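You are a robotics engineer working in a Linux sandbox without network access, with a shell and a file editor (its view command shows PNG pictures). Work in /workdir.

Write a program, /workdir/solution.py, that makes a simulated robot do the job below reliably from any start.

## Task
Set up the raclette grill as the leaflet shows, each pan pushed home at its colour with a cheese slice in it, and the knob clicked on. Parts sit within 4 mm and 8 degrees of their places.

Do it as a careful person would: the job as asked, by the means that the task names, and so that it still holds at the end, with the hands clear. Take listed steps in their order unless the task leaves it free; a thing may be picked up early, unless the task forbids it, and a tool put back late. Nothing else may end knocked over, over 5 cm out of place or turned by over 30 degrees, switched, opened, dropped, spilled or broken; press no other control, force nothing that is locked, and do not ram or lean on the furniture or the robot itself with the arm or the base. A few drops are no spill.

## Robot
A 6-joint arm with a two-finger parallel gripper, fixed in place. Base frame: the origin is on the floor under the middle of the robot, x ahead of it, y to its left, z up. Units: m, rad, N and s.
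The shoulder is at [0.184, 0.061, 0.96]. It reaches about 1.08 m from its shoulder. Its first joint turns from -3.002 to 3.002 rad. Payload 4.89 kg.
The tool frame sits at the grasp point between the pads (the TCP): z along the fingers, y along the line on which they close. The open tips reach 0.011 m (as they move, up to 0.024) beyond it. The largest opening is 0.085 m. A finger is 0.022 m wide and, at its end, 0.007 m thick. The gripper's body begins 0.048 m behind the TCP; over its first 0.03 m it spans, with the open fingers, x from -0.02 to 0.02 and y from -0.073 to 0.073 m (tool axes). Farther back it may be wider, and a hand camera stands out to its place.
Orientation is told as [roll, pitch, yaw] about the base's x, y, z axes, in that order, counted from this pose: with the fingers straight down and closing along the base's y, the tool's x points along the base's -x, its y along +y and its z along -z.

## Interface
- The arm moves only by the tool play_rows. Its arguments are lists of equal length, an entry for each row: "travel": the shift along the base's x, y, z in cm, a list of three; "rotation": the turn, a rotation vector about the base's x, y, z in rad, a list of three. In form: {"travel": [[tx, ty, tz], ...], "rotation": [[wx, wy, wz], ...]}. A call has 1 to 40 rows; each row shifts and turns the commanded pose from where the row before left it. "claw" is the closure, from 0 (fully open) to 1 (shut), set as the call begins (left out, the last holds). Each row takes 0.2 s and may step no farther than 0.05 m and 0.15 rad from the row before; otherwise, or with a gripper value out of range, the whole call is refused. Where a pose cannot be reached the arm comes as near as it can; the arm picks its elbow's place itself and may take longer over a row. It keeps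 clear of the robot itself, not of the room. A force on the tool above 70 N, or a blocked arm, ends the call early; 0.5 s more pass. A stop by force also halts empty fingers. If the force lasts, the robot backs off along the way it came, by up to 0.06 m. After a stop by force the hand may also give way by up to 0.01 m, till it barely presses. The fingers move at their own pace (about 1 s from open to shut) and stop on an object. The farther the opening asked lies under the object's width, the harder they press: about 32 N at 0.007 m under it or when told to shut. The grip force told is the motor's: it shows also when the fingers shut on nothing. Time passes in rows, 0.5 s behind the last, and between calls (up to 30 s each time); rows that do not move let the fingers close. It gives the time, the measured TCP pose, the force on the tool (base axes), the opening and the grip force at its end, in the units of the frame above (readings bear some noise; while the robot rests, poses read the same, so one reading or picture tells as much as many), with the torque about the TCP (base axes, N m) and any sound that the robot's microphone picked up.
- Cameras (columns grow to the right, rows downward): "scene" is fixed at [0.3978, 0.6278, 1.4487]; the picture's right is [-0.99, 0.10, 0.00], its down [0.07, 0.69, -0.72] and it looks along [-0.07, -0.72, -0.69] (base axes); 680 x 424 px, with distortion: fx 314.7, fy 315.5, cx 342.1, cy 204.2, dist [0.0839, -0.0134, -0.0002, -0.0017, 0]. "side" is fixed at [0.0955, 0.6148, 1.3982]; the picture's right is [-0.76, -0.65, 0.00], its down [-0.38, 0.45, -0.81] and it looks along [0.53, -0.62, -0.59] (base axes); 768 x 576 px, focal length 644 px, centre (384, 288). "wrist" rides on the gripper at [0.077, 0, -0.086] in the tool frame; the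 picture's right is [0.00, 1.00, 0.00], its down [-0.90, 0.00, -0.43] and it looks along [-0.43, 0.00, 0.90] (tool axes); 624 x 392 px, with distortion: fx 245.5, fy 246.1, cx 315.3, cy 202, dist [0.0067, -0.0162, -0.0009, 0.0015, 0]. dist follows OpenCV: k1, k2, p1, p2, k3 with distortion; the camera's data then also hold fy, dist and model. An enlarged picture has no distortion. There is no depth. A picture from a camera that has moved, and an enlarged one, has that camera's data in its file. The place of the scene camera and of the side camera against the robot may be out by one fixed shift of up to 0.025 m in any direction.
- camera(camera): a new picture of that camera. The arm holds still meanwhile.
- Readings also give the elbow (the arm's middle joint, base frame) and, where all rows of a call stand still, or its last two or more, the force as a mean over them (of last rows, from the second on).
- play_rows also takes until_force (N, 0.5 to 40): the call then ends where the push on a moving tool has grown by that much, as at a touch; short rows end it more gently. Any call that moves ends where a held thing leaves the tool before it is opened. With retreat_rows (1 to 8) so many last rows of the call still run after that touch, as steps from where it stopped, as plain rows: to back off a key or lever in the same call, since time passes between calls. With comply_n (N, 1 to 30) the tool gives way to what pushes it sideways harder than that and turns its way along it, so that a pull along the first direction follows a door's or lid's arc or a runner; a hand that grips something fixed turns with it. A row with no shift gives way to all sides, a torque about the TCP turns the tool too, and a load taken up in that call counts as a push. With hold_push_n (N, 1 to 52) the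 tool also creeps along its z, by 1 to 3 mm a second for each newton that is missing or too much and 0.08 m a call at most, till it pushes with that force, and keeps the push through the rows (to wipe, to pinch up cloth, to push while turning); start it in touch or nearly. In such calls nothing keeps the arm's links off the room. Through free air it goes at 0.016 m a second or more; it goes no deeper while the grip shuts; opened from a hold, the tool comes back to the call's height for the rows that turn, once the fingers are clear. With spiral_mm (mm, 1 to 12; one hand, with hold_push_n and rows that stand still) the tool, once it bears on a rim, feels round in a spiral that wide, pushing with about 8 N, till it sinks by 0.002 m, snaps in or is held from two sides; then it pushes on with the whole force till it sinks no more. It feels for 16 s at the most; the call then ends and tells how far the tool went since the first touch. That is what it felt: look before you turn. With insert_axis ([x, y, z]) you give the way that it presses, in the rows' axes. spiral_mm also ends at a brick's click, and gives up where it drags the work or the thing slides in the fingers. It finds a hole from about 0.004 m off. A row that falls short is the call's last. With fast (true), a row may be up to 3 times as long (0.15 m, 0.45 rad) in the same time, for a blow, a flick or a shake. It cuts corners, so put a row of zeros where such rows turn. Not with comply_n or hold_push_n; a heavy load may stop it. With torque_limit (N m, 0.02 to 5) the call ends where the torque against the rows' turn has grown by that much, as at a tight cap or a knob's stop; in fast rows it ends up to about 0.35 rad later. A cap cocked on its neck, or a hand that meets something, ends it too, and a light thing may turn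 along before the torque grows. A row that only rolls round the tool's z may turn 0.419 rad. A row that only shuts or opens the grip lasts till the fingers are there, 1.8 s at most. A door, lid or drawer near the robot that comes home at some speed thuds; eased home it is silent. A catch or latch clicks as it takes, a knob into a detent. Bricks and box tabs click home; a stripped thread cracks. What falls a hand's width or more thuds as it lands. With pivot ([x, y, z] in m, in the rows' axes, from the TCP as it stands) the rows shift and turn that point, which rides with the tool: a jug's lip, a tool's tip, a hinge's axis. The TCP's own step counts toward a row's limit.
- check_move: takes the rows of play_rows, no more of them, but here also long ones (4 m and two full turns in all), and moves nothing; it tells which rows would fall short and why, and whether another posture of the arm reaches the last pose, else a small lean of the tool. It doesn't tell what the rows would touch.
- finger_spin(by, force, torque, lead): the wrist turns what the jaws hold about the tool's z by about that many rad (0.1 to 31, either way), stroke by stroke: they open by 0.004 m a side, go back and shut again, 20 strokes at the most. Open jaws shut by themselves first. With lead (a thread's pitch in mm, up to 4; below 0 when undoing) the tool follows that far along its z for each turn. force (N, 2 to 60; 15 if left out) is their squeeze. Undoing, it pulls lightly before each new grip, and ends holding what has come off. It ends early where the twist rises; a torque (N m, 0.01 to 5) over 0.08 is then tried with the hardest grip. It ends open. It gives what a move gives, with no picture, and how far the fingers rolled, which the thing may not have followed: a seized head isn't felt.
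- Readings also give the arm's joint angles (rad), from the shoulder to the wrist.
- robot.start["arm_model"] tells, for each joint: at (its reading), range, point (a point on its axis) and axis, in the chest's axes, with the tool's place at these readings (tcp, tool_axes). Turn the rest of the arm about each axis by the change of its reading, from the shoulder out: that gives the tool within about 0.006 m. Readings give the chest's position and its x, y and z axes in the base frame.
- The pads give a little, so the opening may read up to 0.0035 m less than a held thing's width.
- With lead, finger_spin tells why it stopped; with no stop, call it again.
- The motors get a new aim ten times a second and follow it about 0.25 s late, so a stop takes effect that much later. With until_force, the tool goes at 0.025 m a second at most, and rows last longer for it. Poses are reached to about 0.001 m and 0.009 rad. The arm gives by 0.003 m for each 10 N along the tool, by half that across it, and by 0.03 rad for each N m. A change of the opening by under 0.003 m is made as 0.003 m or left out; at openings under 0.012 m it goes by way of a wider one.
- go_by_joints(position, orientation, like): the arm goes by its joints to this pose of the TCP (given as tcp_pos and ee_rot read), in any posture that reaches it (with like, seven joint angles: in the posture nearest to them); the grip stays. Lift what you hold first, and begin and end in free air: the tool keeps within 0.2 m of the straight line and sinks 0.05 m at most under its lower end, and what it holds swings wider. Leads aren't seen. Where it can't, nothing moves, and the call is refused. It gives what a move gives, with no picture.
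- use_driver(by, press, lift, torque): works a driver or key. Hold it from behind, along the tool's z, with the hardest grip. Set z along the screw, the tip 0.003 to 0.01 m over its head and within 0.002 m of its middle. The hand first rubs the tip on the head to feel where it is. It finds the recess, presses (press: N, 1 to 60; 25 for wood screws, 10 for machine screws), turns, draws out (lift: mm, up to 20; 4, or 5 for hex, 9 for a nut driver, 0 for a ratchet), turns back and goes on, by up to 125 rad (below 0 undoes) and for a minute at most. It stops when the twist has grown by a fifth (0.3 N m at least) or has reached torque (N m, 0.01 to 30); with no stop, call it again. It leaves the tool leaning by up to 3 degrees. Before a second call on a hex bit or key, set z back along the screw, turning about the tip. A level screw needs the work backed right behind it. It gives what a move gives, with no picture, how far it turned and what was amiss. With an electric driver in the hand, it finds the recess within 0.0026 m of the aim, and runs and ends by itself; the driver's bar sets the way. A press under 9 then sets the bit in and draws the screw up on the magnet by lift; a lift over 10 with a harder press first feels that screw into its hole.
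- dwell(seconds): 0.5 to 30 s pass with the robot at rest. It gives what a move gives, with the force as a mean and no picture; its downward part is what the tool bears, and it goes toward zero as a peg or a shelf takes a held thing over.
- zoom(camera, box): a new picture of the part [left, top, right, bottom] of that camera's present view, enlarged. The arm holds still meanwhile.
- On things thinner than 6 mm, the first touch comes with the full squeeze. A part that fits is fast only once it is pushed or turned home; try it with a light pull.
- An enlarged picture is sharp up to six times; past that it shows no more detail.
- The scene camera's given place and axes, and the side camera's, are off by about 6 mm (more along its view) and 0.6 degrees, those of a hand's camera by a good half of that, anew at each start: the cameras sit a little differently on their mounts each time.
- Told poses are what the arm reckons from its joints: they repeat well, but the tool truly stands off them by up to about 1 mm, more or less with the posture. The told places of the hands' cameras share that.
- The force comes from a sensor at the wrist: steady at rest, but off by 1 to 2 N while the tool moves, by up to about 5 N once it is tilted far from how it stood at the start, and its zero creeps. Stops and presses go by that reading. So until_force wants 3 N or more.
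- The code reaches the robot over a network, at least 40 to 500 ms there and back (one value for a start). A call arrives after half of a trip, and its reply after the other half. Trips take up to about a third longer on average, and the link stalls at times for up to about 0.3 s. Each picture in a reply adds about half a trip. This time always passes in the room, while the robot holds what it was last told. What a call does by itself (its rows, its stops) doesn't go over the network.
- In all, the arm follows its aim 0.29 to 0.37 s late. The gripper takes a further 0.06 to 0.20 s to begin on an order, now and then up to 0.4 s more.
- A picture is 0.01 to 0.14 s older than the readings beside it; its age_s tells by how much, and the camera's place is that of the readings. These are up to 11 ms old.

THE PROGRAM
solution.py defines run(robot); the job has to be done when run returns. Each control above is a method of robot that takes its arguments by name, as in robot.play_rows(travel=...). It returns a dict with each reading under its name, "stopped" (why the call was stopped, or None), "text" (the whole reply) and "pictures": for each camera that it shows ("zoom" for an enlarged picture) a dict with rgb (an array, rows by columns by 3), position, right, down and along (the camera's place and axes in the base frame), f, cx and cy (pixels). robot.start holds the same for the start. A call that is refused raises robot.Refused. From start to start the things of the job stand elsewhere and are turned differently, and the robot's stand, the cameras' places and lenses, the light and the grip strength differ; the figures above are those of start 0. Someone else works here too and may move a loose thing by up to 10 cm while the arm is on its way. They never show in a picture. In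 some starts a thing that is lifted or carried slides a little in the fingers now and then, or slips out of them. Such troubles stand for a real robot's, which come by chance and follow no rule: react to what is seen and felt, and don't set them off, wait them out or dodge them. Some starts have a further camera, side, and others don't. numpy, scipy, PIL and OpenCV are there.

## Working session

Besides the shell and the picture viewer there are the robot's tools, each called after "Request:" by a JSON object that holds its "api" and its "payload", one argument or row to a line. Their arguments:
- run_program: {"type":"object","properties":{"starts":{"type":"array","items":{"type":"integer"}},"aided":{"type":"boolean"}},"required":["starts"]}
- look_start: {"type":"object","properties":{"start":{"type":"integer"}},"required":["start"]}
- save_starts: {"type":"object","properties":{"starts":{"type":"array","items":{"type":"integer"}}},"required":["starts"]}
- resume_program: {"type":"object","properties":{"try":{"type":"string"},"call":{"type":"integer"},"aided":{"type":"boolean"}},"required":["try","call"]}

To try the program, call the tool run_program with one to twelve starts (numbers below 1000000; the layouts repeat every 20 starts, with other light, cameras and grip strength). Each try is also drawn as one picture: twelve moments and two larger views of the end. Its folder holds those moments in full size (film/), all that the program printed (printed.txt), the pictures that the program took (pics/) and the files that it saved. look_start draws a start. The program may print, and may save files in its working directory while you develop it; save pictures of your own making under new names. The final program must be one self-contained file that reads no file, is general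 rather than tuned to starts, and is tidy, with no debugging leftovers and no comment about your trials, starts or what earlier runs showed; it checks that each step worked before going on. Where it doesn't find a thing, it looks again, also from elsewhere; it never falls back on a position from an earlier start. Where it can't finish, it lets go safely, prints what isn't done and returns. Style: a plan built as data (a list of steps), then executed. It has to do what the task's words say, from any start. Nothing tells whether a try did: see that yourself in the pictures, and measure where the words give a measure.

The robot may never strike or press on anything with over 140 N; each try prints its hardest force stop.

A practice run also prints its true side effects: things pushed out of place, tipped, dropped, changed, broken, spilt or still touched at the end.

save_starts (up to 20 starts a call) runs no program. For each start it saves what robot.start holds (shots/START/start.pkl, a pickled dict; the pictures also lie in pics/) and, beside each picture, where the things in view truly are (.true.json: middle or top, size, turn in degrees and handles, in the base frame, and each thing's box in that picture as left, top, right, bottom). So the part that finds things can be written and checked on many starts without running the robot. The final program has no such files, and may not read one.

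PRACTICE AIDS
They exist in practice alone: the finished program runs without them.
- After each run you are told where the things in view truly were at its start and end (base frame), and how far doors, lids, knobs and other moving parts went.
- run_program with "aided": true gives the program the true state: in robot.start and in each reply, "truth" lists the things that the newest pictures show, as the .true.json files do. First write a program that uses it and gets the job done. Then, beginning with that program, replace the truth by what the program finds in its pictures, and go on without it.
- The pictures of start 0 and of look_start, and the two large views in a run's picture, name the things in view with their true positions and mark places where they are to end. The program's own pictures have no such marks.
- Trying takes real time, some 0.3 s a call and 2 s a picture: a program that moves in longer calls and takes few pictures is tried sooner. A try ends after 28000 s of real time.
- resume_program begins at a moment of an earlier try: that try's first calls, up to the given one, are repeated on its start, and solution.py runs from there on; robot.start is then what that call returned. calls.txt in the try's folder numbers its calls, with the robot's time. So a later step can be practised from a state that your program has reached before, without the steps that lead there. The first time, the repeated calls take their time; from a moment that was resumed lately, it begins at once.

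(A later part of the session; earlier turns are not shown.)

```bash
cd /workdir; cat src/70_job.py; cat dev/hooks.py; cat dev/v.py; cat dev/devbuild.sh dev/build.sh; ls dev runs
```

```text
# ---------------------------------------------------------------- the job

@dataclass(eq=False)
class Step:
    """Bring the part to its seat on the base."""
    words: str
    part: Part
    base: Part
    seat: np.ndarray
    done: bool = False
    tries: int = 0

    @property
    def goal(self):
        return self.base.pose @ self.seat

    def holds(self):
        errors = [inv(self.goal) @ self.part.pose @ twin for twin in self.part.kind.twins]
        return any(norm(spot(error)) < 3 and norm(turn_of(error)) < 6 for error in errors)


def lane_colours(views, grill):
    """The colours of the tabs before the lanes, from the slot end on."""
    def likeness(colour, x):
        tab = moved(grill, [(x + dx, y, z) for dx in (-12, 0, 12) for y, z in ((-56, 13), (-53, 20))])
        return sum(sample(view.map(colour), view.project(tab)).sum() for view in views)

    return max(itertools.permutations(PAN_COLOURS), key=lambda order: sum(map(likeness, order, LANES)))


def make_plan(scene, colours):
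    grill = scene.grill
    pans = [Part(f"{colour} pan", pan_kind(colour)) for colour in colours]
    ribbed, pancake = Part("ribbed plate", plate_kind(RIBBED)), Part("pancake plate", plate_kind(PANCAKE))
    slices = [Part("cheese slice", SLICE_KIND) for _ in pans]
    scrapers = [Part("scraper", SCRAPER_KIND) for _ in SLOTS]
    knob = Part("knob", KNOB_KIND)
    scene.parts = [*pans, pancake, ribbed, *slices, *scrapers, knob]
    scene.take_stock()
    for row in (slices, scrapers):
        row.sort(key=lambda part: np.inf if part.local is None else part.pose[0, 3])
    plan = []
    for part, cheese, x in reversed(list(zip(pans, slices, LANES))):
        plan += [Step(f"lay a slice in the {part.name}", cheese, part, shift(0, BOWL, 2.5)),
                 Step(f"push the {part.name} home", part, grill, shift(x, -36, 20))]
    plan += [Step("set the ribbed plate on", ribbed, grill, shift(-69, 0, 74)),
             Step("set the pancake plate on", pancake, grill, shift(69, 0, 74)),
             Step("click the knob on", knob, grill, shift(*SHAFT, 79))]
    return plan + [Step(f"stand scraper {n} in its slot", part, grill, shift(*slot, 40) @ turn(z=90))
                   for n, (part, slot) in enumerate(zip(scrapers, SLOTS), 1)]


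class Worker:
    def __init__(self, scene):
        self.scene, self.arm = scene, scene.arm

    def choose(self, step):
        """The best way to grip the part that is clear and in reach both where it lies and at its seat."""
        part, kind = step.part, step.part.kind
        riders = [other for other in self.scene.known() if other is part or other.rides(part)]
        here, there = self.scene.obstacles(), self.scene.obstacles(riders)
        options = []
        for (rank, grasp), twin, ending in itertools.product(enumerate(kind.grasps), kind.twins, kind.endings):
            pick, put = part.pose @ twin @ grasp.tool, step.goal @ ending @ grasp.tool
            leans = [slant(-tool[:3, 2]) for tool in (pick, put)]
            twists = [abs(bearing(tool)[3] - wrist_middle(tool)) for tool in (pick, put)]
            if max(leans) < 52 and max(twists) < 160:
                swing = abs(bearing(pick)[3] - bearing(put)[3])
                options.append((30 * rank + sum(leans) / 2 + 2 * ending[2, 3] + (swing + sum(twists)) / 20,
                                grasp, twin, ending, pick, put))
        for _, grasp, twin, ending, pick, put in sorted(options, key=lambda option: option[0]):
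            entry = step.goal @ kind.way_in[0].end @ ending @ grasp.tool
            for spare in (16, 7):
                body = self.arm.body(grasp.width + spare)
                if clear(body, [shift(z=z) @ pick for z in (0, 15, 30, 50)], here, 0.2):
                    if clear(self.arm.body(grasp.width + 6), [put], there, 0.2) and self.arm.reaches(
                            [shift(z=HOVER) @ pick, pick, shift(z=HOVER) @ pick, entry, put]):
                        return grasp, twin, ending, spare
                    break
        raise Trouble(f"no way to grip the {part.name}")

    def fetch(self, step):
        arm, scene, part, kind = self.arm, self.scene, step.part, step.part.kind
        if arm.opening < 80:
            arm.grip(85)
        for _ in range(3):
            grasp, twin, ending, spare = self.choose(step)
            expected = part.pose
            scene.travel(shift(z=HOVER) @ part.pose @ twin @ grasp.tool)
            if not scene.refit(part, [arm.view(part.surround(12))], (5, 5, 0.3, 0.05, 0.05, 15)):
                raise Trouble(f"the {part.name} is not where it was")
            if apart(kind.shape, expected, part.pose) < 3:
                break
        part.set(part.pose @ twin, part.base)
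        pick = part.pose @ grasp.tool
        arm.grip(grasp.width + spare)
        arm.move(shift(z=35) @ pick)
        if not arm.move(shift(z=4) @ pick, stride=5, guard=4) or not arm.move(pick, stride=2, guard=4) and norm(
                spot(arm.pose) - spot(pick)) > 2.5:
            raise Trouble(f"the fingers met something beside the {part.name}")
        arm.grip(grasp.width - kind.squeeze)
        if abs(arm.opening - grasp.width + 1) > 3:
            raise Trouble(f"the fingers missed the {part.name}")
        self.origin = part.pose
        off = inv(arm.pose) @ part.pose @ grasp.tool
        part.set(arm.pose @ shift(*spot(off) * (1, 0, 1)) @ turn(y=turn_of(off)[1]) @ inv(grasp.tool), arm)
        if not arm.move(shift(z=kind.lift) @ arm.pose, stride=5, guard=12):
            raise Trouble(f"the {part.name} is stuck")
        return grasp, ending

    def put(self, step, grasp, ending):
        arm, scene, part = self.arm, self.scene, step.part
        entry, *legs = part.kind.way_in

        def tool(leg, nudge=SAME):
            return step.goal @ nudge @ leg.end @ ending @ inv(part.local)

        for nudge in NUDGES:
            beside = moved(inv(scene.grill.pose), part.middle)[0]
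            detour = [step.goal @ shift(np.sign(beside) * 240 - step.seat[0, 3]) @ entry.end @ inv(part.local)]
            scene.travel(tool(entry), detour if step.base is scene.grill and abs(beside) > 200 else ())
            around = moved(step.goal, list(itertools.product((-70, 70), (-70, 70), (0, 40))))
            if not scene.refit(step.base, [arm.view(around if step.base is scene.grill else step.base.surround(10))],
                               (3, 3, 0.3, 0.05, 0.05, 2), share=0.7):
                raise Trouble(f"the {step.base.name} is not where it was")
            if not scene.refit(part, [arm.view(part.surround(8))], IN_HAND, arm.pose @ shift(z=12), share=0.7):
                raise Trouble(f"the {part.name} is not in the fingers")
            arm.move(tool(entry, nudge), stride=10)
            for leg in legs:
                target = tool(leg, nudge)
                if not arm.move(target, stride=leg.stride, guard=leg.guard) and norm(
                        spot(arm.pose) - spot(target)) > leg.slack:
                    break
            else:
                part.set(step.goal, step.base)
                self.release(grasp.width)
                return
            arm.move(tool(entry), stride=10)
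        raise Trouble(f"the {part.name} does not go in")

    def release(self, width):
        self.arm.grip(width + 12)
        self.arm.move(shift(z=35) @ self.arm.pose, stride=10)

    def perform(self, step):
        if step.part.doubtful:
            self.scene.locate(step.part)
        step.done = step.holds()
        if not step.done:
            step.part.doubtful = True
            self.put(step, *self.fetch(step))


HOVER = 70
NUDGES = [shift(x, y) for x, y in ((0, 0), (0, 0), (1, 0), (-1, 0), (0, 1), (0, -1))]


def run(robot):
    scene = Scene(Arm(robot))
    plan = make_plan(scene, lane_colours(scene.survey(), scene.grill.pose))
    worker = Worker(scene)
    for step in plan:
        while not step.done and step.tries < 2:
            step.tries += 1
            try:
                worker.perform(step)
            except Trouble as trouble:
                print(f"{step.words}: {trouble}")
                step.part.set(step.part.pose)
                worker.release(worker.arm.opening)
                break
    for step in plan:
        if not step.done:
            print(f"Not done: {step.words}")


# ======== development hooks (not part of the final program)
import pickle as _pk, time as _tm, traceback as _tb, sys as _sys
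np.set_printoptions(precision=2, suppress=True, linewidth=200)
_D = dict(n=0, truth=None, t=0, fits=[], events=[])
def _true(t):
    n = t['name']; c = 1000*np.array(t['centre']); return n, c, t['yaw'], t['tilt']
_read = Arm.read
def _r(self, reply):
    if reply.get('truth'): _D['truth'] = reply['truth']
    _D['t'] = reply['time']; _D['F'] = reply['wrist_force']; s = _read(self, reply)
    _D['pose'] = self.pose
    for l in reply['text'].splitlines():
        if 'heard' in l or 'out of reach' in l: print('      !', l[:150])
    if s and 'changed by as much' not in s: print('      ! stopped', s[:90])
    return s
Arm.read = _r
_view = Arm.view
def _v(self, points):
    v = _view(self, points); dd = inv(_D['pose'])@self.pose
    if norm(spot(dd)) > 0.2 or norm(turn_of(dd)) > 0.1: print('      ! drift', spot(dd), turn_of(dd))
    _D['n'] += 1; v.n = _D['n']; v.truth = _D['truth']
    _pk.dump(dict(rgb=cv2.imencode('.png', np.uint8(_D['rgb']))[1], told=v.told, tool=v.tool, opening=v.opening, mount=v.mount, f=v.focal, c=v.centre, truth=v.truth), open(f'v{v.n:03d}.pk', 'wb'))
    return v
Arm.view = _v
_vi = View.__init__
def _vinit(self, picture, *a): _D['rgb'] = picture['rgb']; _vi(self, picture, *a)
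View.__init__ = _vinit
_names = {id(GRILL): 'grill', id(RIBBED): 'ribbed', id(PANCAKE): 'pancake', id(SLICE): 'slice', id(KNOB): 'knob', id(SCRAPER): 'scraper', id(TRAY): 'tray'}
def _mid(shape, pose):
    p = np.vstack([s.points for s in shape]); lo, hi = p.min(0), p.max(0)
    if shape is GRILL: lo[2] = 0
    return moved(pose, (lo+hi)/2)
_fit = fit
def fit(views, shape, pose, spread, frame=None, screens=(), reaches=REACHES):
    q, s = _fit(views, shape, pose, spread, frame, screens, reaches)
    caller = _sys._getframe(1); who = caller.f_code.co_name
    if who in ('refit', 'study'):
        if who == 'refit': who = caller.f_back.f_code.co_name
        name = _names.get(id(shape), shape[0].colour); c = _mid(shape, q); msg = ''
        T = [t for t in (views[-1].truth or []) if name in t['name']]
        if T:
            t = min(T, key=lambda t: norm(1000*np.array(t['centre'])-c)); msg = f"err {c-1000*np.array(t['centre'])} yaw {(heading(q)-t['yaw']+45)%90-45:.1f} tilt {slant(q[:3,2]):.1f}/{t['tilt']}"
        F = views[-1].tool if spread is IN_HAND else np.eye(4)
        print(f"    fit {who} {name} v{[v.n for v in views]} sup {s:.2f} d {(c-_mid(shape,pose))@F[:3,:3]} {turn_of(q@inv(pose))@F[:3,:3]} {msg}")
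        _D['fits'].append(dict(who=who, name=name, v=[v.n for v in views], prior=pose, pose=q, sup=s, spread=spread, frame=frame, screens=[([(x.colour, x.points) for x in sh], p) for sh, p in screens if norm(spot(p)-c) < 250]))
    return q, s
_move = Arm.move
def _m(self, *poses, **k):
    ok = _move(self, *poses, **k)
    if k.get('guard') and (not ok or k['stride'] <= 2): print(f"    move guard {k} ok={ok} short {spot(poses[-1])-spot(self.pose)} F {_D['F']} op {self.opening:.1f}")
    return ok
Arm.move = _m
_perform = Worker.perform
def _p(self, step):
    print(f"[{_D['t']:.0f}s] {step.words} try {step.tries}"); _perform(self, step)
    if step.done:
        e = min([inv(step.goal) @ step.part.pose @ t for t in step.part.kind.twins], key=lambda e: norm(turn_of(e))); print('    DONE', spot(e), turn_of(e))
Worker.perform = _p
_choose = Worker.choose
def _c(self, step):
    r = _choose(self, step); print('    choose', r[0], 'pick', bearing(step.part.pose@r[1]@r[0].tool).round(), 'put', bearing(step.goal@r[2]@r[0].tool).round(), r[3]); return r
Worker.choose = _c
_stock = Scene.take_stock
def _s(self):
    print('mount', spot(self.arm.mount), turn_of(self.arm.mount), 'grill', spot(self.grill.pose), heading(self.grill.pose), 'trays', [(spot(t).round(), round(heading(t))) for t in self.trays]); _stock(self)
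    print('stock', [(p.name, None if p.local is None else (p.middle.round().tolist(), round(heading(p.pose)))) for p in self.parts])
Scene.take_stock = _s
_run = run
class _Spy:
    def __init__(s, r): s.__dict__['r'] = r
    def __getattr__(s, k): return getattr(s.r, k)
    def zoom(s, **k):
        o = s.r.zoom(**k); _D['truth'] = o.get('truth'); return o
def run(robot):
    try: _run(_Spy(robot))
    except Exception: print(_tb.format_exc())
    _pk.dump(_D['fits'], open('fits.pk', 'wb')); print('end', _D['t'], 'cpu', _tm.process_time(), '\n'*3000)
from t import *
def loadpk(d,n):
    o=pickle.load(open(f'{d}/v{n:03d}.pk','rb')); rgb=cv2.imdecode(o['rgb'],1); T=o['told']
    pic=dict(rgb=rgb,position=spot(T)/1000,right=T[:3,0],down=T[:3,1],along=T[:3,2],f=o['f'],cx=o['c'][0],cy=o['c'][1])
    v=View(pic,o['tool'],o['opening'],o['mount']); v.raw=rgb; v.truth=o['truth']; v.n=n; return v
SH=dict(grill=GRILL,ribbed=RIBBED,pancake=PANCAKE,slice=SLICE,knob=KNOB,scraper=SCRAPER,tray=TRAY,**{c:pan(c) for c in PAN_COLOURS})
def fits(d): return pickle.load(open(d+'/fits.pk','rb'))
def scr(f): return [([Solid(c,p) for c,p in sh],P) for sh,P in f['screens']]
def rundir(a): return glob.glob(f'/workdir/runs/{a}*')[0]
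if __name__=='__main__':
    d=rundir(sys.argv[1]); F=fits(d); ims=[]
    for a in sys.argv[2:]:
        n=int(a); v=loadpk(d,n); im=draw(v,[],1); txt=a
        for f in F:
            if n in f['v']:
                e=find_edges(v,SH[f['name']],f['pose'],1,[v.hand,*scr(f)]); txt+=f" {f['name']} {f['sup']:.2f}"
                for p,s in zip(v.project(e.points),e.support()): cv2.circle(im,tuple(np.int32(p*16)),24,(0,int(255*s),int(255*(1-s))),-1,cv2.LINE_AA,4)
        cv2.putText(im,txt,(4,16),0,0.55,(255,0,255),2); ims.append(im)
    mont(ims,'/workdir/v/a.png',min(3,len(ims)),w=520,h=325)
#!/bin/bash
cd /workdir && cat src/[0-9]*.py dev/hooks.py "$@" > solution.py && python -c "import solution"
#!/bin/bash
cd /workdir && cat src/[0-9]*.py > ${1:-solution.py}
dev:
ba.py
base.py
build.sh
col.py
colours.dat
devbuild.sh
dims.dat
dims.py
dims_state.dat
geo.py
hooks.py
labels.py
m1.py
m2.py
m3.py
mont.py
off.py
palette.py
rough.py
rough_lib.py
summ.py
t.py
v.py
x.py
x2.py
x3.py

runs:
002_start0
003_start0
004_start0
005_start1
006_start1
007_start12
007_start3
007_start4
007_start7
008_start10
008_start15
008_start18
008_start5
009_start0
010_start0
011_start0
012_start1
012_start2
012_start3
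012_start4
012_start5
012_start6
013_start0
014_start0
015_start0
```

```bash
cd /workdir; ls runs/015_start0 | head -20; ls runs/015_start0/film; grep -v drift runs/015_start0/printed.txt | head -150 | cut -c1-220
```

```text
calls.txt
film
film.png
fits.pk
pics
printed.txt
solution.py
v001.pk
v002.pk
v003.pk
v004.pk
v005.pk
v006.pk
v007.pk
v008.pk
v009.pk
v010.pk
v011.pk
v012.pk
v013.pk
00_0s.png
01_28s.png
02_62s.png
03_84s.png
04_111s.png
05_144s.png
06_193s.png
07_239s.png
08_295s.png
09_367s.png
10_456s.png
11_534s.png
    fit survey grill v[2, 3, 4] sup 0.46 d [ 0.   -0.01  0.  ] [0. 0. 0.] err [-1.24 -0.28  0.42] yaw 0.5 tilt 0.0/0
mount [1.01 1.24 1.44] [-0.42 -0.2  -0.01] grill [595.75  -9.28 740.42] -88.53130469292813 trays [(array([596., 309., 740.]), 0), (array([ 599., -333.,  740.]), 0)]
stock [('red pan', ([479.0, 274.0, 755.0], 0)), ('yellow pan', ([559.0, 274.0, 755.0], 0)), ('green pan', ([638.0, 274.0, 755.0], -1)), ('blue pan', ([717.0, 274.0, 756.0], 0)), ('pancake plate', ([511.0, -302.0, 761.0],
[37s] lay a slice in the blue pan try 1
    choose Grasp(tip=(0, 11, 4), spin=90, lean=60, width=50) pick [692. 396. 801.   2.   0. -30.] put [736. 310. 788.  -0.   0.  35.] 16
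    fit fetch slice v[7] sup 0.90 d [ 0.16  0.24 -0.1 ] [-0.   -0.   -1.46] err [-0.37 -0.29  0.33] yaw 0.4 tilt 90.0/90
    move guard {'stride': 2, 'guard': 4} ok=True short [-0.17  0.44  0.19] F [-1.1, 0.7, -1.5] op 66.3
    fit put blue v[8] sup 0.84 d [-0.15  0.14 -0.02] [0.   0.   0.56] err [-0.54 -0.47  0.5 ] yaw 0.3 tilt 0.0/0
    fit put slice v[9] sup 0.77 d [-1.02  0.03  1.38] [ 0.04  1.94 -0.27] err [-0.62  0.37 -0.65] yaw 0.2 tilt 23.0/25
    move guard {'stride': 1.5, 'guard': 3} ok=True short [-0.14  0.48 -0.28] F [1.7, -0.3, 1.0] op 47.6
[83s] lay a slice in the blue pan try 2
    fit study blue v[10, 11] sup 0.78 d [-0.49 -0.21  0.13] [-0.   -0.   -0.27] err [-1.03 -0.68  0.63] yaw 0.1 tilt 0.0/0
    fit study slice v[10, 11] sup 0.00 d [0. 0. 0.] [-0. -0.  0.] err [-2.07  0.62 -0.87] yaw 0.1 tilt 0.0/0
lay a slice in the blue pan: the cheese slice is not to be seen
[98s] push the blue pan home try 1
push the blue pan home: no way to grip the blue pan
[101s] lay a slice in the green pan try 1
    choose Grasp(tip=(0, 11, 4), spin=90, lean=60, width=50) pick [622. 396. 801.   2.   0. -30.] put [658. 309. 788.  -1.  -0.  35.] 16
    fit fetch slice v[12] sup 0.92 d [ 0.05  0.42 -0.05] [-0.   -0.   -1.69] err [-0.47 -0.21  0.38] yaw 0.4 tilt 90.0/90
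    move guard {'stride': 2, 'guard': 4} ok=True short [-0.37 -0.48 -0.06] F [-1.0, 0.9, -0.6] op 66.3
    fit put green v[13] sup 0.89 d [-0.28  0.47 -0.01] [ 0.  -0.   0.9] err [-0.36 -0.33  0.36] yaw 0.3 tilt 0.0/0
    fit put slice v[14] sup 0.75 d [-0.94  0.03  1.21] [ 0.03  1.9  -0.23] err [ 0.21 -0.06 -1.16] yaw -0.3 tilt 23.3/25
    move guard {'stride': 1.5, 'guard': 3} ok=True short [-0.69 -0.58 -0.76] F [1.7, -0.3, 1.5] op 47.6
[132s] lay a slice in the green pan try 2
    fit study green v[15, 16] sup 0.70 d [-0.67 -0.46  0.13] [-0.   -0.   -0.16] err [-1.03 -0.78  0.49] yaw 0.2 tilt 0.0/0
    fit study slice v[15, 16] sup 0.00 d [0. 0. 0.] [-0. -0.  0.] err [-3.12 -0.48 -1.01] yaw 0.2 tilt 0.0/0
lay a slice in the green pan: the cheese slice is not to be seen
[147s] push the green pan home try 1
    choose Grasp(tip=(0, -55, 5), spin=90, lean=14, width=16) pick [637. 225. 775.  90.  -0.  14.] put [512. -46. 789.   1.   0.  14.] 16
    fit fetch green v[17] sup 0.88 d [-0.16  0.03  0.01] [-0.   -0.   -0.01] err [-1.19 -0.75  0.5 ] yaw 0.1 tilt 0.0/0
    move guard {'stride': 2, 'guard': 4} ok=True short [-0.07 -0.14  0.6 ] F [0.0, 0.5, -0.4] op 32.3
    fit put grill v[18] sup 0.00 d [0. 0. 0.] [0. 0. 0.] err [-1.24 -0.28  0.42] yaw 0.5 tilt 0.0/0
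push the green pan home: the grill is not where it was
[174s] lay a slice in the yellow pan try 1
    choose Grasp(tip=(0, 11, 4), spin=90, lean=60, width=50) pick [552. 395. 801.   2.  -0. -30.] put [578. 309. 788.  -0.  -0.  35.] 16
    fit fetch slice v[19] sup 0.93 d [-0.03  1.14 -0.1 ] [-0.   -0.   -1.46] err [-0.68 -0.17  0.33] yaw 0.3 tilt 90.0/90
    move guard {'stride': 2, 'guard': 4} ok=True short [-0.18  0.47  0.09] F [-0.8, 0.5, -0.7] op 66.3
    fit put yellow v[20] sup 0.90 d [ 0.09  0.8  -0.01] [0.   0.   0.48] err [-0.4  -0.3   0.46] yaw 0.3 tilt 0.0/0
    fit put slice v[21] sup 0.77 d [-1.38  0.01  1.34] [ 0.06  1.79 -0.31] err [-0.3   0.61 -1.46] yaw 0.3 tilt 23.1/25
    move guard {'stride': 1.5, 'guard': 3} ok=True short [-0.05  0.04 -0.22] F [2.0, -0.5, 0.9] op 47.6
[208s] lay a slice in the yellow pan try 2
    fit study yellow v[22, 23] sup 0.63 d [-0.43 -0.58  0.12] [-0.   -0.   -0.22] err [-0.83 -0.87  0.58] yaw 0.1 tilt 0.0/0
    fit study slice v[22, 23] sup 0.00 d [0. 0. 0.] [ 0. -0.  0.] err [-1.89 -0.57 -0.92] yaw 0.1 tilt 0.0/0
lay a slice in the yellow pan: the cheese slice is not to be seen
[224s] push the yellow pan home try 1
    choose Grasp(tip=(0, -55, 5), spin=90, lean=14, width=16) pick [558. 225. 775.  90.  -0.  14.] put [510.  23. 789.   1.   0.  14.] 16
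    fit fetch yellow v[24] sup 0.87 d [-0.36  0.02  0.03] [-0.   -0.    0.09] err [-1.19 -0.85  0.61] yaw 0.2 tilt 0.0/0
    move guard {'stride': 2, 'guard': 4} ok=True short [0.37 0.46 0.41] F [0.6, -0.3, -0.2] op 32.0
    fit put grill v[25] sup 0.00 d [0. 0. 0.] [0. 0. 0.] err [-1.24 -0.28  0.42] yaw 0.5 tilt 0.0/0
push the yellow pan home: the grill is not where it was
[250s] lay a slice in the red pan try 1
    choose Grasp(tip=(0, 11, 4), spin=90, lean=60, width=50) pick [481. 397. 801.  -1.   0. -30.] put [499. 309. 788.   0.  -0.  35.] 16
    fit fetch slice v[26] sup 0.92 d [ 0.38  0.47 -0.13] [-0.   -0.    1.23] err [-0.67 -0.11  0.29] yaw 0.3 tilt 90.0/90
    move guard {'stride': 2, 'guard': 4} ok=True short [ 0.23 -0.27 -0.15] F [-0.7, 0.4, -0.7] op 66.0
    fit put red v[27] sup 0.89 d [ 0.33  0.81 -0.01] [ 0.   -0.    0.04] err [-0.51 -0.47  0.37] yaw 0.3 tilt 0.0/0
    fit put slice v[28] sup 0.71 d [-0.53  0.23  0.46] [-0.2   1.02 -0.36] err [-0.15  0.26 -0.2 ] yaw 0.5 tilt 24.1/25
    move guard {'stride': 1.5, 'guard': 3} ok=True short [-0.53 -0.11  0.28] F [2.0, -0.6, 1.3] op 46.9
[283s] lay a slice in the red pan try 2
    fit study red v[29, 30] sup 0.65 d [-0.39 -0.54  0.17] [-0.    0.   -0.03] err [-0.9  -1.01  0.53] yaw 0.3 tilt 0.0/0
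    fit study slice v[29, 30] sup 0.00 d [0. 0. 0.] [ 0. -0. -0.] err [-1.08 -0.71 -0.97] yaw -1.7 tilt 0.0/0
lay a slice in the red pan: the cheese slice is not to be seen
[298s] push the red pan home try 1
    choose Grasp(tip=(0, -55, 5), spin=90, lean=14, width=16) pick [479. 225. 775.  90.   0.  14.] put [508.  92. 789.   1.   0.  14.] 16
    fit fetch red v[31] sup 0.86 d [-0.2   0.21  0.02] [-0.   -0.   -0.12] err [-1.1  -0.79  0.55] yaw 0.2 tilt 0.0/0
    move guard {'stride': 2, 'guard': 4} ok=True short [-0.35 -0.09 -0.05] F [0.6, 0.0, -0.1] op 32.3
    fit put grill v[32] sup 0.00 d [0. 0. 0.] [0. 0. 0.] err [-1.24 -0.28  0.42] yaw 0.5 tilt 0.0/0
push the red pan home: the grill is not where it was
[324s] set the ribbed plate on try 1
    choose Grasp(tip=(0, 45, 11), spin=0, lean=0, width=12) pick [ 693. -299.  782.  -90.   -0.   -0.] put [639.  61. 850. -89.  -0.   0.] 16
    fit fetch ribbed v[33] sup 0.51 d [-0.15  0.06  0.24] [-0.01  0.    0.06] err [0.07 1.26 0.78] yaw 0.2 tilt 0.0/0
    move guard {'stride': 2, 'guard': 4} ok=True short [-0.73 -0.56 -0.38] F [0.7, 0.2, -0.3] op 27.9
    fit put grill v[34] sup 0.85 d [ 0.77 -0.42  0.  ] [0.   0.   0.08] err [-0.47 -0.7   0.42] yaw 0.5 tilt 0.0/0
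    fit put ribbed v[35] sup 0.56 d [ 1.87  0.05 -1.74] [-0.01 -0.7   0.01] err [0.2  2.86 3.03] yaw 0.6 tilt 0.9/0
    move guard {'stride': 1, 'guard': 4} ok=False short [ 0.65  0.43 -8.21] F [0.8, -0.2, -1.4] op 11.9
    fit put grill v[36] sup 0.86 d [ 0.   -0.14  0.01] [0.   0.   0.03] err [-0.47 -0.84  0.43] yaw 0.6 tilt 0.0/0
    fit put ribbed v[37] sup 0.54 d [ 0.24  0.   -0.81] [ 0.13  0.41 -0.01] err [-0.42  3.03  2.95] yaw 0.5 tilt 0.2/0
    move guard {'stride': 1, 'guard': 4} ok=False short [ 0.56  0.01 -7.09] F [0.1, 0.1, -3.2] op 11.9
    fit put grill v[38] sup 0.86 d [0.12 0.2  0.  ] [ 0.    0.   -0.02] err [-0.35 -0.63  0.43] yaw 0.6 tilt 0.0/0
    fit put ribbed v[39] sup 0.52 d [ 0.34 -0.05 -0.96] [ 0.28  0.36 -0.01] err [0.18 3.69 4.27] yaw -0.0 tilt 0.1/1
    move guard {'stride': 1, 'guard': 4} ok=False short [-0.    0.07 -6.92] F [0.6, 0.2, -2.5] op 11.9
    fit put grill v[40] sup 0.87 d [-0.22 -0.28  0.01] [ 0.    0.   -0.04] err [-0.57 -0.92  0.44] yaw 0.5 tilt 0.0/0
    fit put ribbed v[41] sup 0.51 d [ 0.27  0.07 -0.95] [0.21 0.48 0.26] err [0.06 3.69 5.26] yaw 0.2 tilt 0.6/1
    move guard {'stride': 1, 'guard': 4} ok=False short [ 0.45 -0.17 -8.98] F [0.5, -0.5, -0.5] op 11.9
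    fit put grill v[42] sup 0.88 d [0.29 0.15 0.01] [0.   0.   0.05] err [-0.28 -0.77  0.45] yaw 0.6 tilt 0.0/0
    fit put ribbed v[43] sup 0.52 d [-0.05 -0.04  0.28] [ 0.25  0.39 -0.01] err [-0.46  3.75  4.56] yaw -0.5 tilt 0.5/1
    move guard {'stride': 5, 'guard': 4} ok=False short [ 0.16  0.   -0.79] F [0.4, -0.1, -1.6] op 11.9
    move guard {'stride': 1, 'guard': 4} ok=False short [ 0.36 -0.19 -6.99] F [0.2, -0.1, -1.9] op 11.9
    fit put grill v[44] sup 0.88 d [-0.11 -0.05  0.01] [ 0.    0.   -0.02] err [-0.39 -0.82  0.47] yaw 0.6 tilt 0.0/0
    fit put ribbed v[45] sup 0.51 d [ 0.07  0.09 -0.21] [0.13 0.41 0.12] err [0.15 3.94 4.95] yaw -0.7 tilt 0.2/2
    move guard {'stride': 5, 'guard': 4} ok=False short [ 0.36 -0.27 -5.77] F [-0.7, 0.0, -3.2] op 11.9
set the ribbed plate on: the ribbed plate does not go in
[416s] set the pancake plate on try 1
    choose Grasp(tip=(0, 45, 11), spin=0, lean=0, width=12) pick [ 556. -302.  782.  -90.   -0.    0.] put [643. -78. 850. -88.  -0.   0.] 16
    fit fetch pancake v[46] sup 0.79 d [0.1  0.43 0.23] [0.   0.01 0.08] err [-0.17 -1.23  0.8 ] yaw 0.3 tilt 0.0/0
    move guard {'stride': 2, 'guard': 4} ok=True short [-0.07  0.18  0.94] F [0.7, -0.3, -0.2] op 27.5
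    fit put grill v[47] sup 0.16 d [-0.01  0.21 -0.  ] [0.   0.   0.07] err [-0.39 -0.61  0.46] yaw 0.6 tilt 0.0/0
set the pancake plate on: the grill is not where it was
[444s] click the knob on try 1
    choose Grasp(tip=(0, 0, 9), spin=0, lean=0, width=27.5) pick [ 724. -423.  779.  -91.    0.    0.] put [ 586. -165.  852.  -88.   -0.    0.] 16
    fit fetch knob v[48] sup 0.66 d [-0.81  2.32  0.01] [ 0.   -0.    4.12] err [ 0.35 -0.29  0.42] yaw 3.3 tilt 0.0/0
    move guard {'stride': 2, 'guard': 4} ok=True short [-0.15  0.41 -0.16] F [1.7, -0.1, 0.7] op 43.9
    fit put grill v[49] sup 0.27 d [-0.18  0.54 -0.01] [ 0.  -0.  -0.2] err [-0.57 -0.28  0.46] yaw 0.4 tilt 0.0/0
click the knob on: the grill is not where it was
[472s] stand scraper 1 in its slot try 1
    choose Grasp(tip=(0, 0, 92), spin=0, lean=0, width=7) pick [ 492. -429.  863.  -88.    0.   -0.] put [633. 146. 897.   2.   0.   0.] 16
    fit fetch scraper v[50] sup 0.38 d [-2.51  0.72 -0.  ] [ 0.   -0.   -5.36] err [-0.4  -5.75  0.39] yaw -3.1 tilt 0.0/2
    choose Grasp(tip=(0, 0, 92), spin=0, lean=0, width=7) pick [ 490. -429.  863.  -93.    0.   -0.] put [633. 146. 897.   2.   0.   0.] 16
    fit fetch scraper v[51] sup 0.47 d [-0.09  5.34 -0.01] [-0.   -0.   -7.19] err [-0.49 -0.41  0.38] yaw -10.3 tilt 0.0/2
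    choose Grasp(tip=(0, 0, 92), spin=0, lean=0, width=7) pick [ 490. -423.  863. -100.    0.   -0.] put [633. 146. 897.   2.   0.   0.] 16
    fit fetch scraper v[52] sup 0.47 d [ 0.08 -0.04  0.  ] [-0.   -0.   -2.91] err [-0.41 -0.45  0.38] yaw -13.2 tilt 0.0/2
    move guard {'stride': 2, 'guard': 4} ok=True short [0.19 0.65 0.48] F [0.2, -0.3, -0.1] op 22.8
    fit put grill v[53] sup 0.85 d [0.3  0.36 0.07] [ 0.01 -0.    0.02] err [-0.09 -0.46  0.54] yaw 0.6 tilt 0.0/0
    fit put scraper v[54] sup 0.06 d [ 0.06 -0.01 -0.01] [ 0.01  0.04 -0.  ] err [-41.38  -1.46 -46.86] yaw -2.4 tilt 1.2/96
stand scraper 1 in its slot: the scraper is not in the fingers
      ! heard: thud
[512s] stand scraper 2 in its slot try 1
    choose Grasp(tip=(0, 0, 92), spin=0, lean=0, width=7) pick [ 549. -453.  857.  -88.    0.   -0.] put [606. 146. 897.   2.   0.   0.] 16
    fit fetch scraper v[55] sup 0.00 d [-0.01  0.   -0.  ] [-0.    0.    0.02] err [ -77.35 -594.61  -25.58] yaw -3.7 tilt 0.0/88
stand scraper 2 in its slot: the scraper is not where it was
[524s] stand scraper 3 in its slot try 1
    choose Grasp(tip=(0, 0, 92), spin=0, lean=0, width=7) pick [ 612. -452.  857.  -89.    0.   -0.] put [579. 145. 897.   2.   0.   0.] 16
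    fit fetch scraper v[56] sup 0.00 d [-0.01  0.   -0.  ] [-0.   -0.    0.01] err [ -13.58 -594.46  -25.59] yaw -4.7 tilt 0.0/88
stand scraper 3 in its slot: the scraper is not where it was
[530s] stand scraper 4 in its slot try 1
stand scraper 4 in its slot: the scraper is not to be seen
Not done: lay a slice in the blue pan
Not done: push the blue pan home
Not done: lay a slice in the green pan
Not done: push the green pan home
Not done: lay a slice in the yellow pan
Not done: push the yellow pan home
Not done: lay a slice in the red pan
Not done: push the red pan home
Not done: set the ribbed plate on
Not done: set the pancake plate on
Not done: click the knob on
Not done: stand scraper 1 in its slot
Not done: stand scraper 2 in its slot
Not done: stand scraper 3 in its slot
Not done: stand scraper 4 in its slot
end 534.3 cpu 29.97659911 
```

View /workdir/v/a.png

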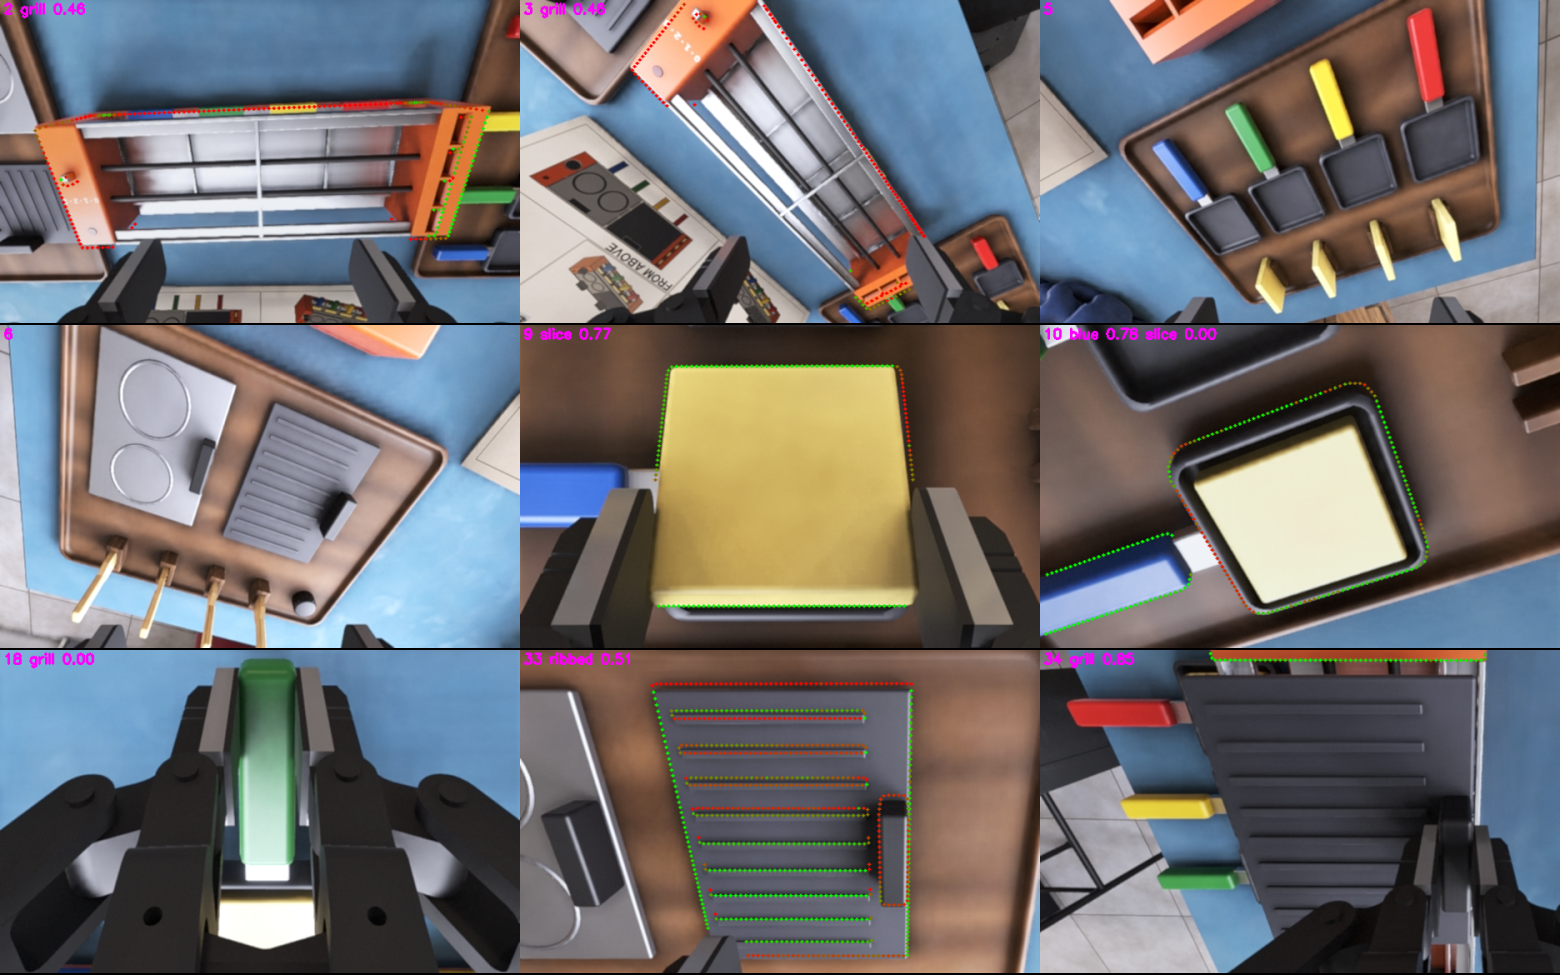

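View /workdir/start0/pics/000_side.png

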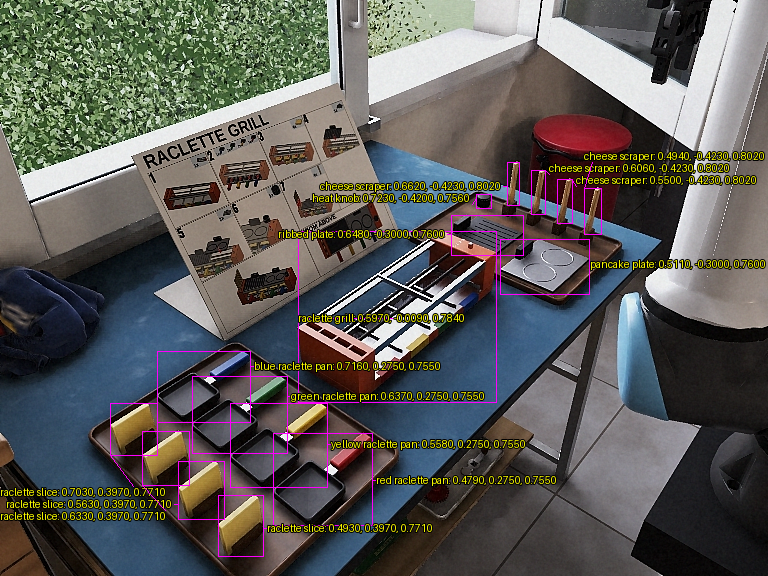

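```bash
cd /workdir; cat dev/t.py; cat dev/mont.py | head -30; cd dev; python v.py 015 50 52 53 54 55 35 47 49 48
```

```text
import sys,pickle,glob,importlib.util,subprocess,numpy as np,cv2
subprocess.run(['/workdir/dev/build.sh','/tmp/sol_dev.py'])
sys.path.insert(0,'/tmp'); sys.path.insert(0,'/workdir/dev')
import sol_dev as S
from sol_dev import *
from mont import mont
np.set_printoptions(precision=2,suppress=True,linewidth=200)
def loadv(f,mount=None):
    d=pickle.load(open(f,'rb')); T=shift(*1000*np.array(d['tcp'])); T[:3,:3]=d['R']; pic=d['pic']
    if 'dist' in pic and np.any(pic['dist']):
        K=np.array([[pic['f'],0,pic['cx']],[0,pic['fy'],pic['cy']],[0,0,1]]); K2=K.copy(); K2[1,1]=pic['f']
        pic=dict(pic,rgb=cv2.undistort(pic['rgb'],K,np.array(pic['dist']),None,K2))
    v=View(pic,T,d.get('opening',0.085)*1000,np.eye(4) if mount is None else mount); v.raw=pic['rgb']; v.name=f; v.truth=d.get('truth'); return v
def draw(v,items,scale=2,g=1.2):
    im=cv2.resize((255*(v.raw[:,:,::-1]/255.)**(1/g)).astype(np.uint8),None,fx=scale,fy=scale,interpolation=cv2.INTER_CUBIC)
    for shape,T,*c in items:
        for s in shape:
            P=moved(T,s.points)
            if moved(inv(v.camera),P)[:,2].min()<5: continue
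            h=cv2.convexHull(np.float32((v.project(P)+0.5)*scale-0.5))
            cv2.polylines(im,[np.int32(h*16)],True,c[0] if c else ((0,255,0) if s.colour else (255,0,255)),1,cv2.LINE_AA,4)
    return im
def true_pose(t):
    n=t['name']; c=1000*np.array(t['centre']); T=shift(*c)@turn(z=t['yaw'])
    if 'slice' in n: return 'slice',SLICE,T@turn(x=t['tilt'])@shift(z=-4)
    T=T@shift(z=-500*t['size'][2])
    if 'grill' in n: return 'grill',GRILL,T
    if 'plate' in n: k=n.split()[0]; return k,RIBBED if k=='ribbed' else PANCAKE,T
    if 'pan' in n: return n.split()[0],pan(n.split()[0]),T
    if 'knob' in n: return 'knob',KNOB,T
    return 'scraper',SCRAPER,T
def corr2T(c): return shift(*1000*c[:3])@turn(*np.degrees(c[3:]))

def show_edges(v,shape,pose,screens=(),reach=1,scale=1,im=None):
    if im is None: im=draw(v,[],scale)
    e=find_edges(v,shape,pose,reach,list(screens)); sup=e.support()
    for p,q,s in zip(v.project(e.points),v.project(e.points+e.outward*e.gap[:,None]),sup):
        cv2.circle(im,tuple(np.int32(((p+.5)*scale-.5)*16)),16,(0,int(255*s),int(255*(1-s))),-1,cv2.LINE_AA,4)
    return im
import sys,cv2,numpy as np
def mont(files,out,cols=2,rot=False,w=624,h=420,gain=1.0):
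    ims=[]
    for f in files:
        i=cv2.imread(f) if isinstance(f,str) else f
        if rot: i=i[::-1,::-1]
        s=min(w/i.shape[1],h/i.shape[0]); i=cv2.resize(i,None,fx=s,fy=s,interpolation=cv2.INTER_CUBIC if s>1 else cv2.INTER_AREA)
        if gain!=1: i=(255*(i/255.)**(1/gain)).astype(np.uint8)
        c=np.zeros((h,w,3),np.uint8); c[:i.shape[0],:i.shape[1]]=i[:h,:w]
        if isinstance(f,str): cv2.putText(c,f.split('/')[-1][:-4],(3,14),0,0.5,(0,255,255),1)
        ims.append(c)
    while len(ims)%cols: ims.append(np.zeros((h,w,3),np.uint8))
    cv2.imwrite(out,np.vstack([np.hstack(ims[i:i+cols]) for i in range(0,len(ims),cols)]))
if __name__=='__main__':
    import argparse
    p=argparse.ArgumentParser(); p.add_argument('out'); p.add_argument('f',nargs='+'); p.add_argument('-c',type=int,default=2); p.add_argument('-r',action='store_true'); p.add_argument('-W',type=int,default=624); p.add_argument('-H',type=int,default=392); p.add_argument('-g',type=float,default=1.0)
    a=p.parse_args(); mont(a.f,a.out,a.c,a.r,a.W,a.H,a.g)
```

View /workdir/v/a.png

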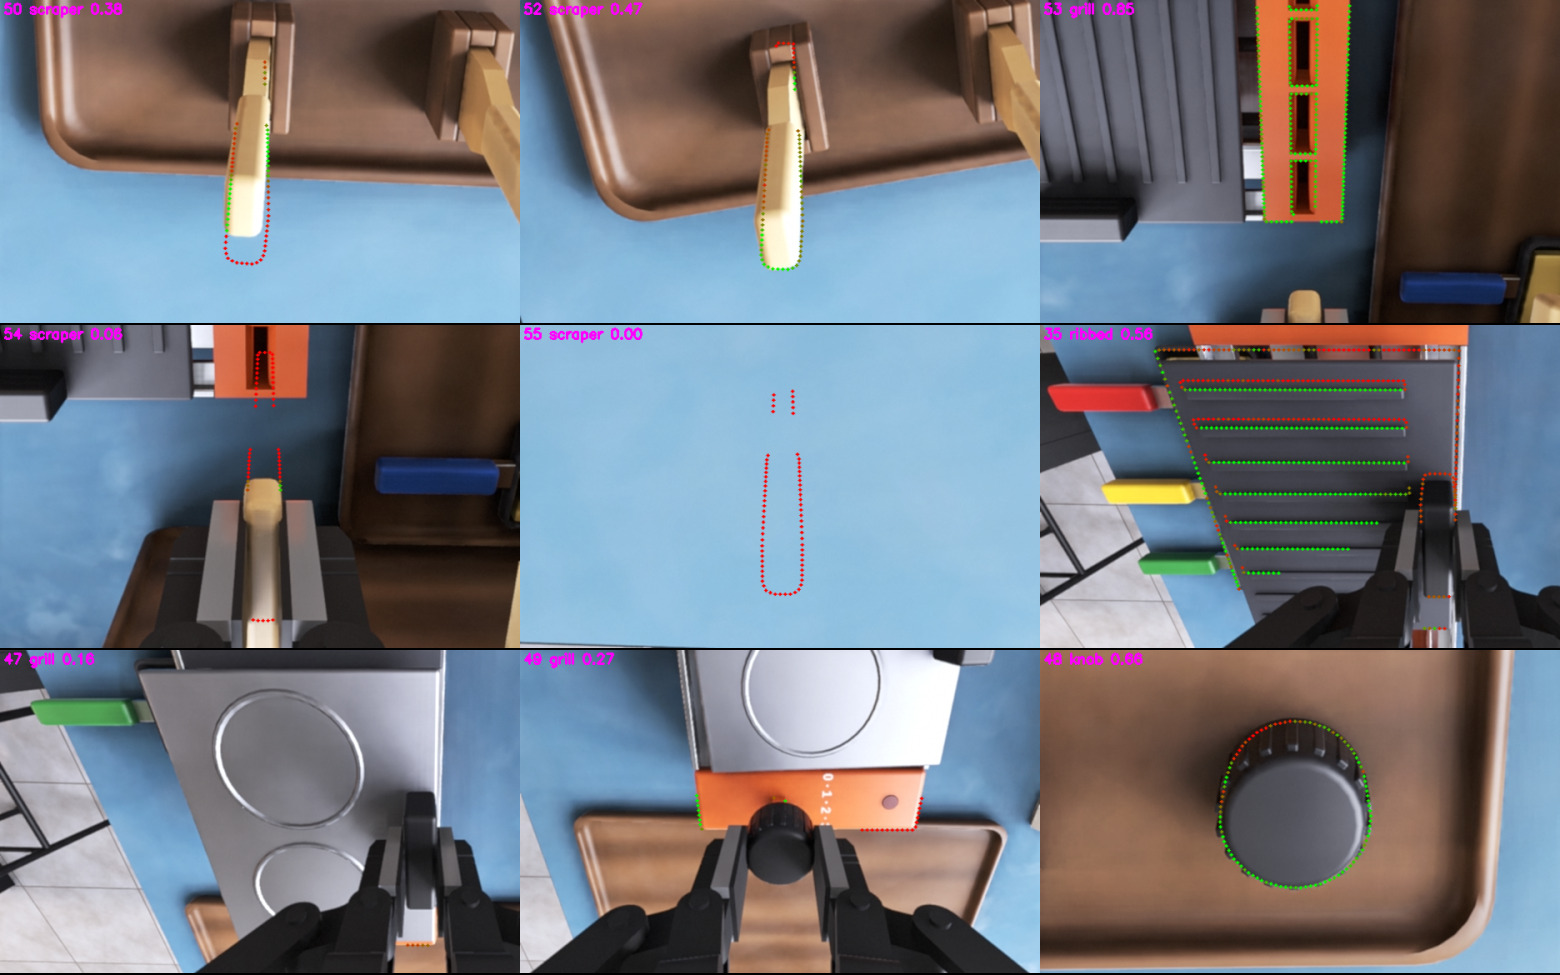

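```bash
cd /workdir; awk 'NR>=335 && NR<=362' runs/015_start0/calls.txt | cut -c1-420; cat dev/off.py
```

```text
335 485.9 s zoom
336 487.8 s play_rows
337 489.1 s play_rows
338 491.5 s play_rows
339 492.9 s play_rows
340 494.5 s play_rows
341 497.9 s play_rows
342 498.2 s check_move
343 505.0 s play_rows
344 506.4 s dwell
345 506.6 s zoom
346 508.4 s dwell
347 508.6 s zoom
348 510.5 s play_rows
349 512.3 s play_rows
350 514.3 s play_rows
351 514.4 s check_move
352 514.6 s check_move
353 519.2 s play_rows
354 520.7 s dwell
355 520.8 s zoom
356 522.0 s play_rows
357 523.8 s play_rows
358 524.0 s check_move
359 524.1 s check_move
360 525.9 s play_rows
361 527.4 s dwell
362 527.5 s zoom
from t import *
import json
class Stub:
    class Refused(Exception): pass
    def __init__(s,st): s.start=st
    def check_move(s,**k): return {'text':'every row is in reach'}
def world(n):
    st=pickle.load(open(f'/workdir/shots/{n}/start.pkl','rb')); T={}
    for f in glob.glob(f'/workdir/shots/{n}/pics/*.true.json'):
        for t in json.load(open(f))['things']: T[(t['name'],tuple(t['centre']))]=t
    items=[true_pose(t) for t in T.values()]
    sc=Scene(Arm(Stub(st))); G=[p for k,_,p in items if k=='grill'][0]; sc.grill.set(G); sc.room=[(ROOM,G)]
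    P={k:p for k,_,p in items}
    sc.trays=[shift(*((spot(P['red'])+spot(P['blue']))/2+[0,34,-6])),shift(*(np.mean([spot(p) for k,_,p in items if k=='scraper'],0)+[20,88,-6]))]
    def stock():
        left=list(items)
        for part in sc.parts:
            i=[j for j,(k,_,p) in enumerate(left) if k in part.name][0]; p=left.pop(i)[2]; part.set(p); part.doubtful=False
            if part.kind.holder: sc.fixtures.append((part.kind.holder,p))
    sc.take_stock=stock
    return sc,make_plan(sc,PAN_COLOURS)
def gaps(body,pose,obs):
    r=[(round(b.at(pose).gap(o),1),i,o.middle.round().tolist()) for i,b in enumerate(body) for o in obs]; return sorted(r)[:3]
if __name__=='__main__':
    sc,plan=world(int(sys.argv[1])); w=Worker(sc)
    for step in plan:
        try:
            g,tw,e,sp=w.choose(step); print(step.words,g,bearing(step.part.pose@tw@g.tool).round(),bearing(step.goal@e@g.tool).round(),sp)
        except Trouble as t:
            print(step.words,t); k=step.part.kind; g=k.grasps[0]
            tw=min(k.twins,key=lambda tw:slant(-(step.part.pose@tw@g.tool)[:3,2])+abs(bearing(step.part.pose@tw@g.tool)[3])/10)
            print('  pick',bearing(step.part.pose@tw@g.tool).round(),gaps(sc.arm.body(g.width+16),step.part.pose@tw@g.tool,sc.obstacles()))
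            for e in k.endings: print('  put',bearing(step.goal@e@g.tool).round(),gaps(sc.arm.body(g.width+6),step.goal@e@g.tool,sc.obstacles([step.part])))
        step.part.set(step.goal,step.base)
```

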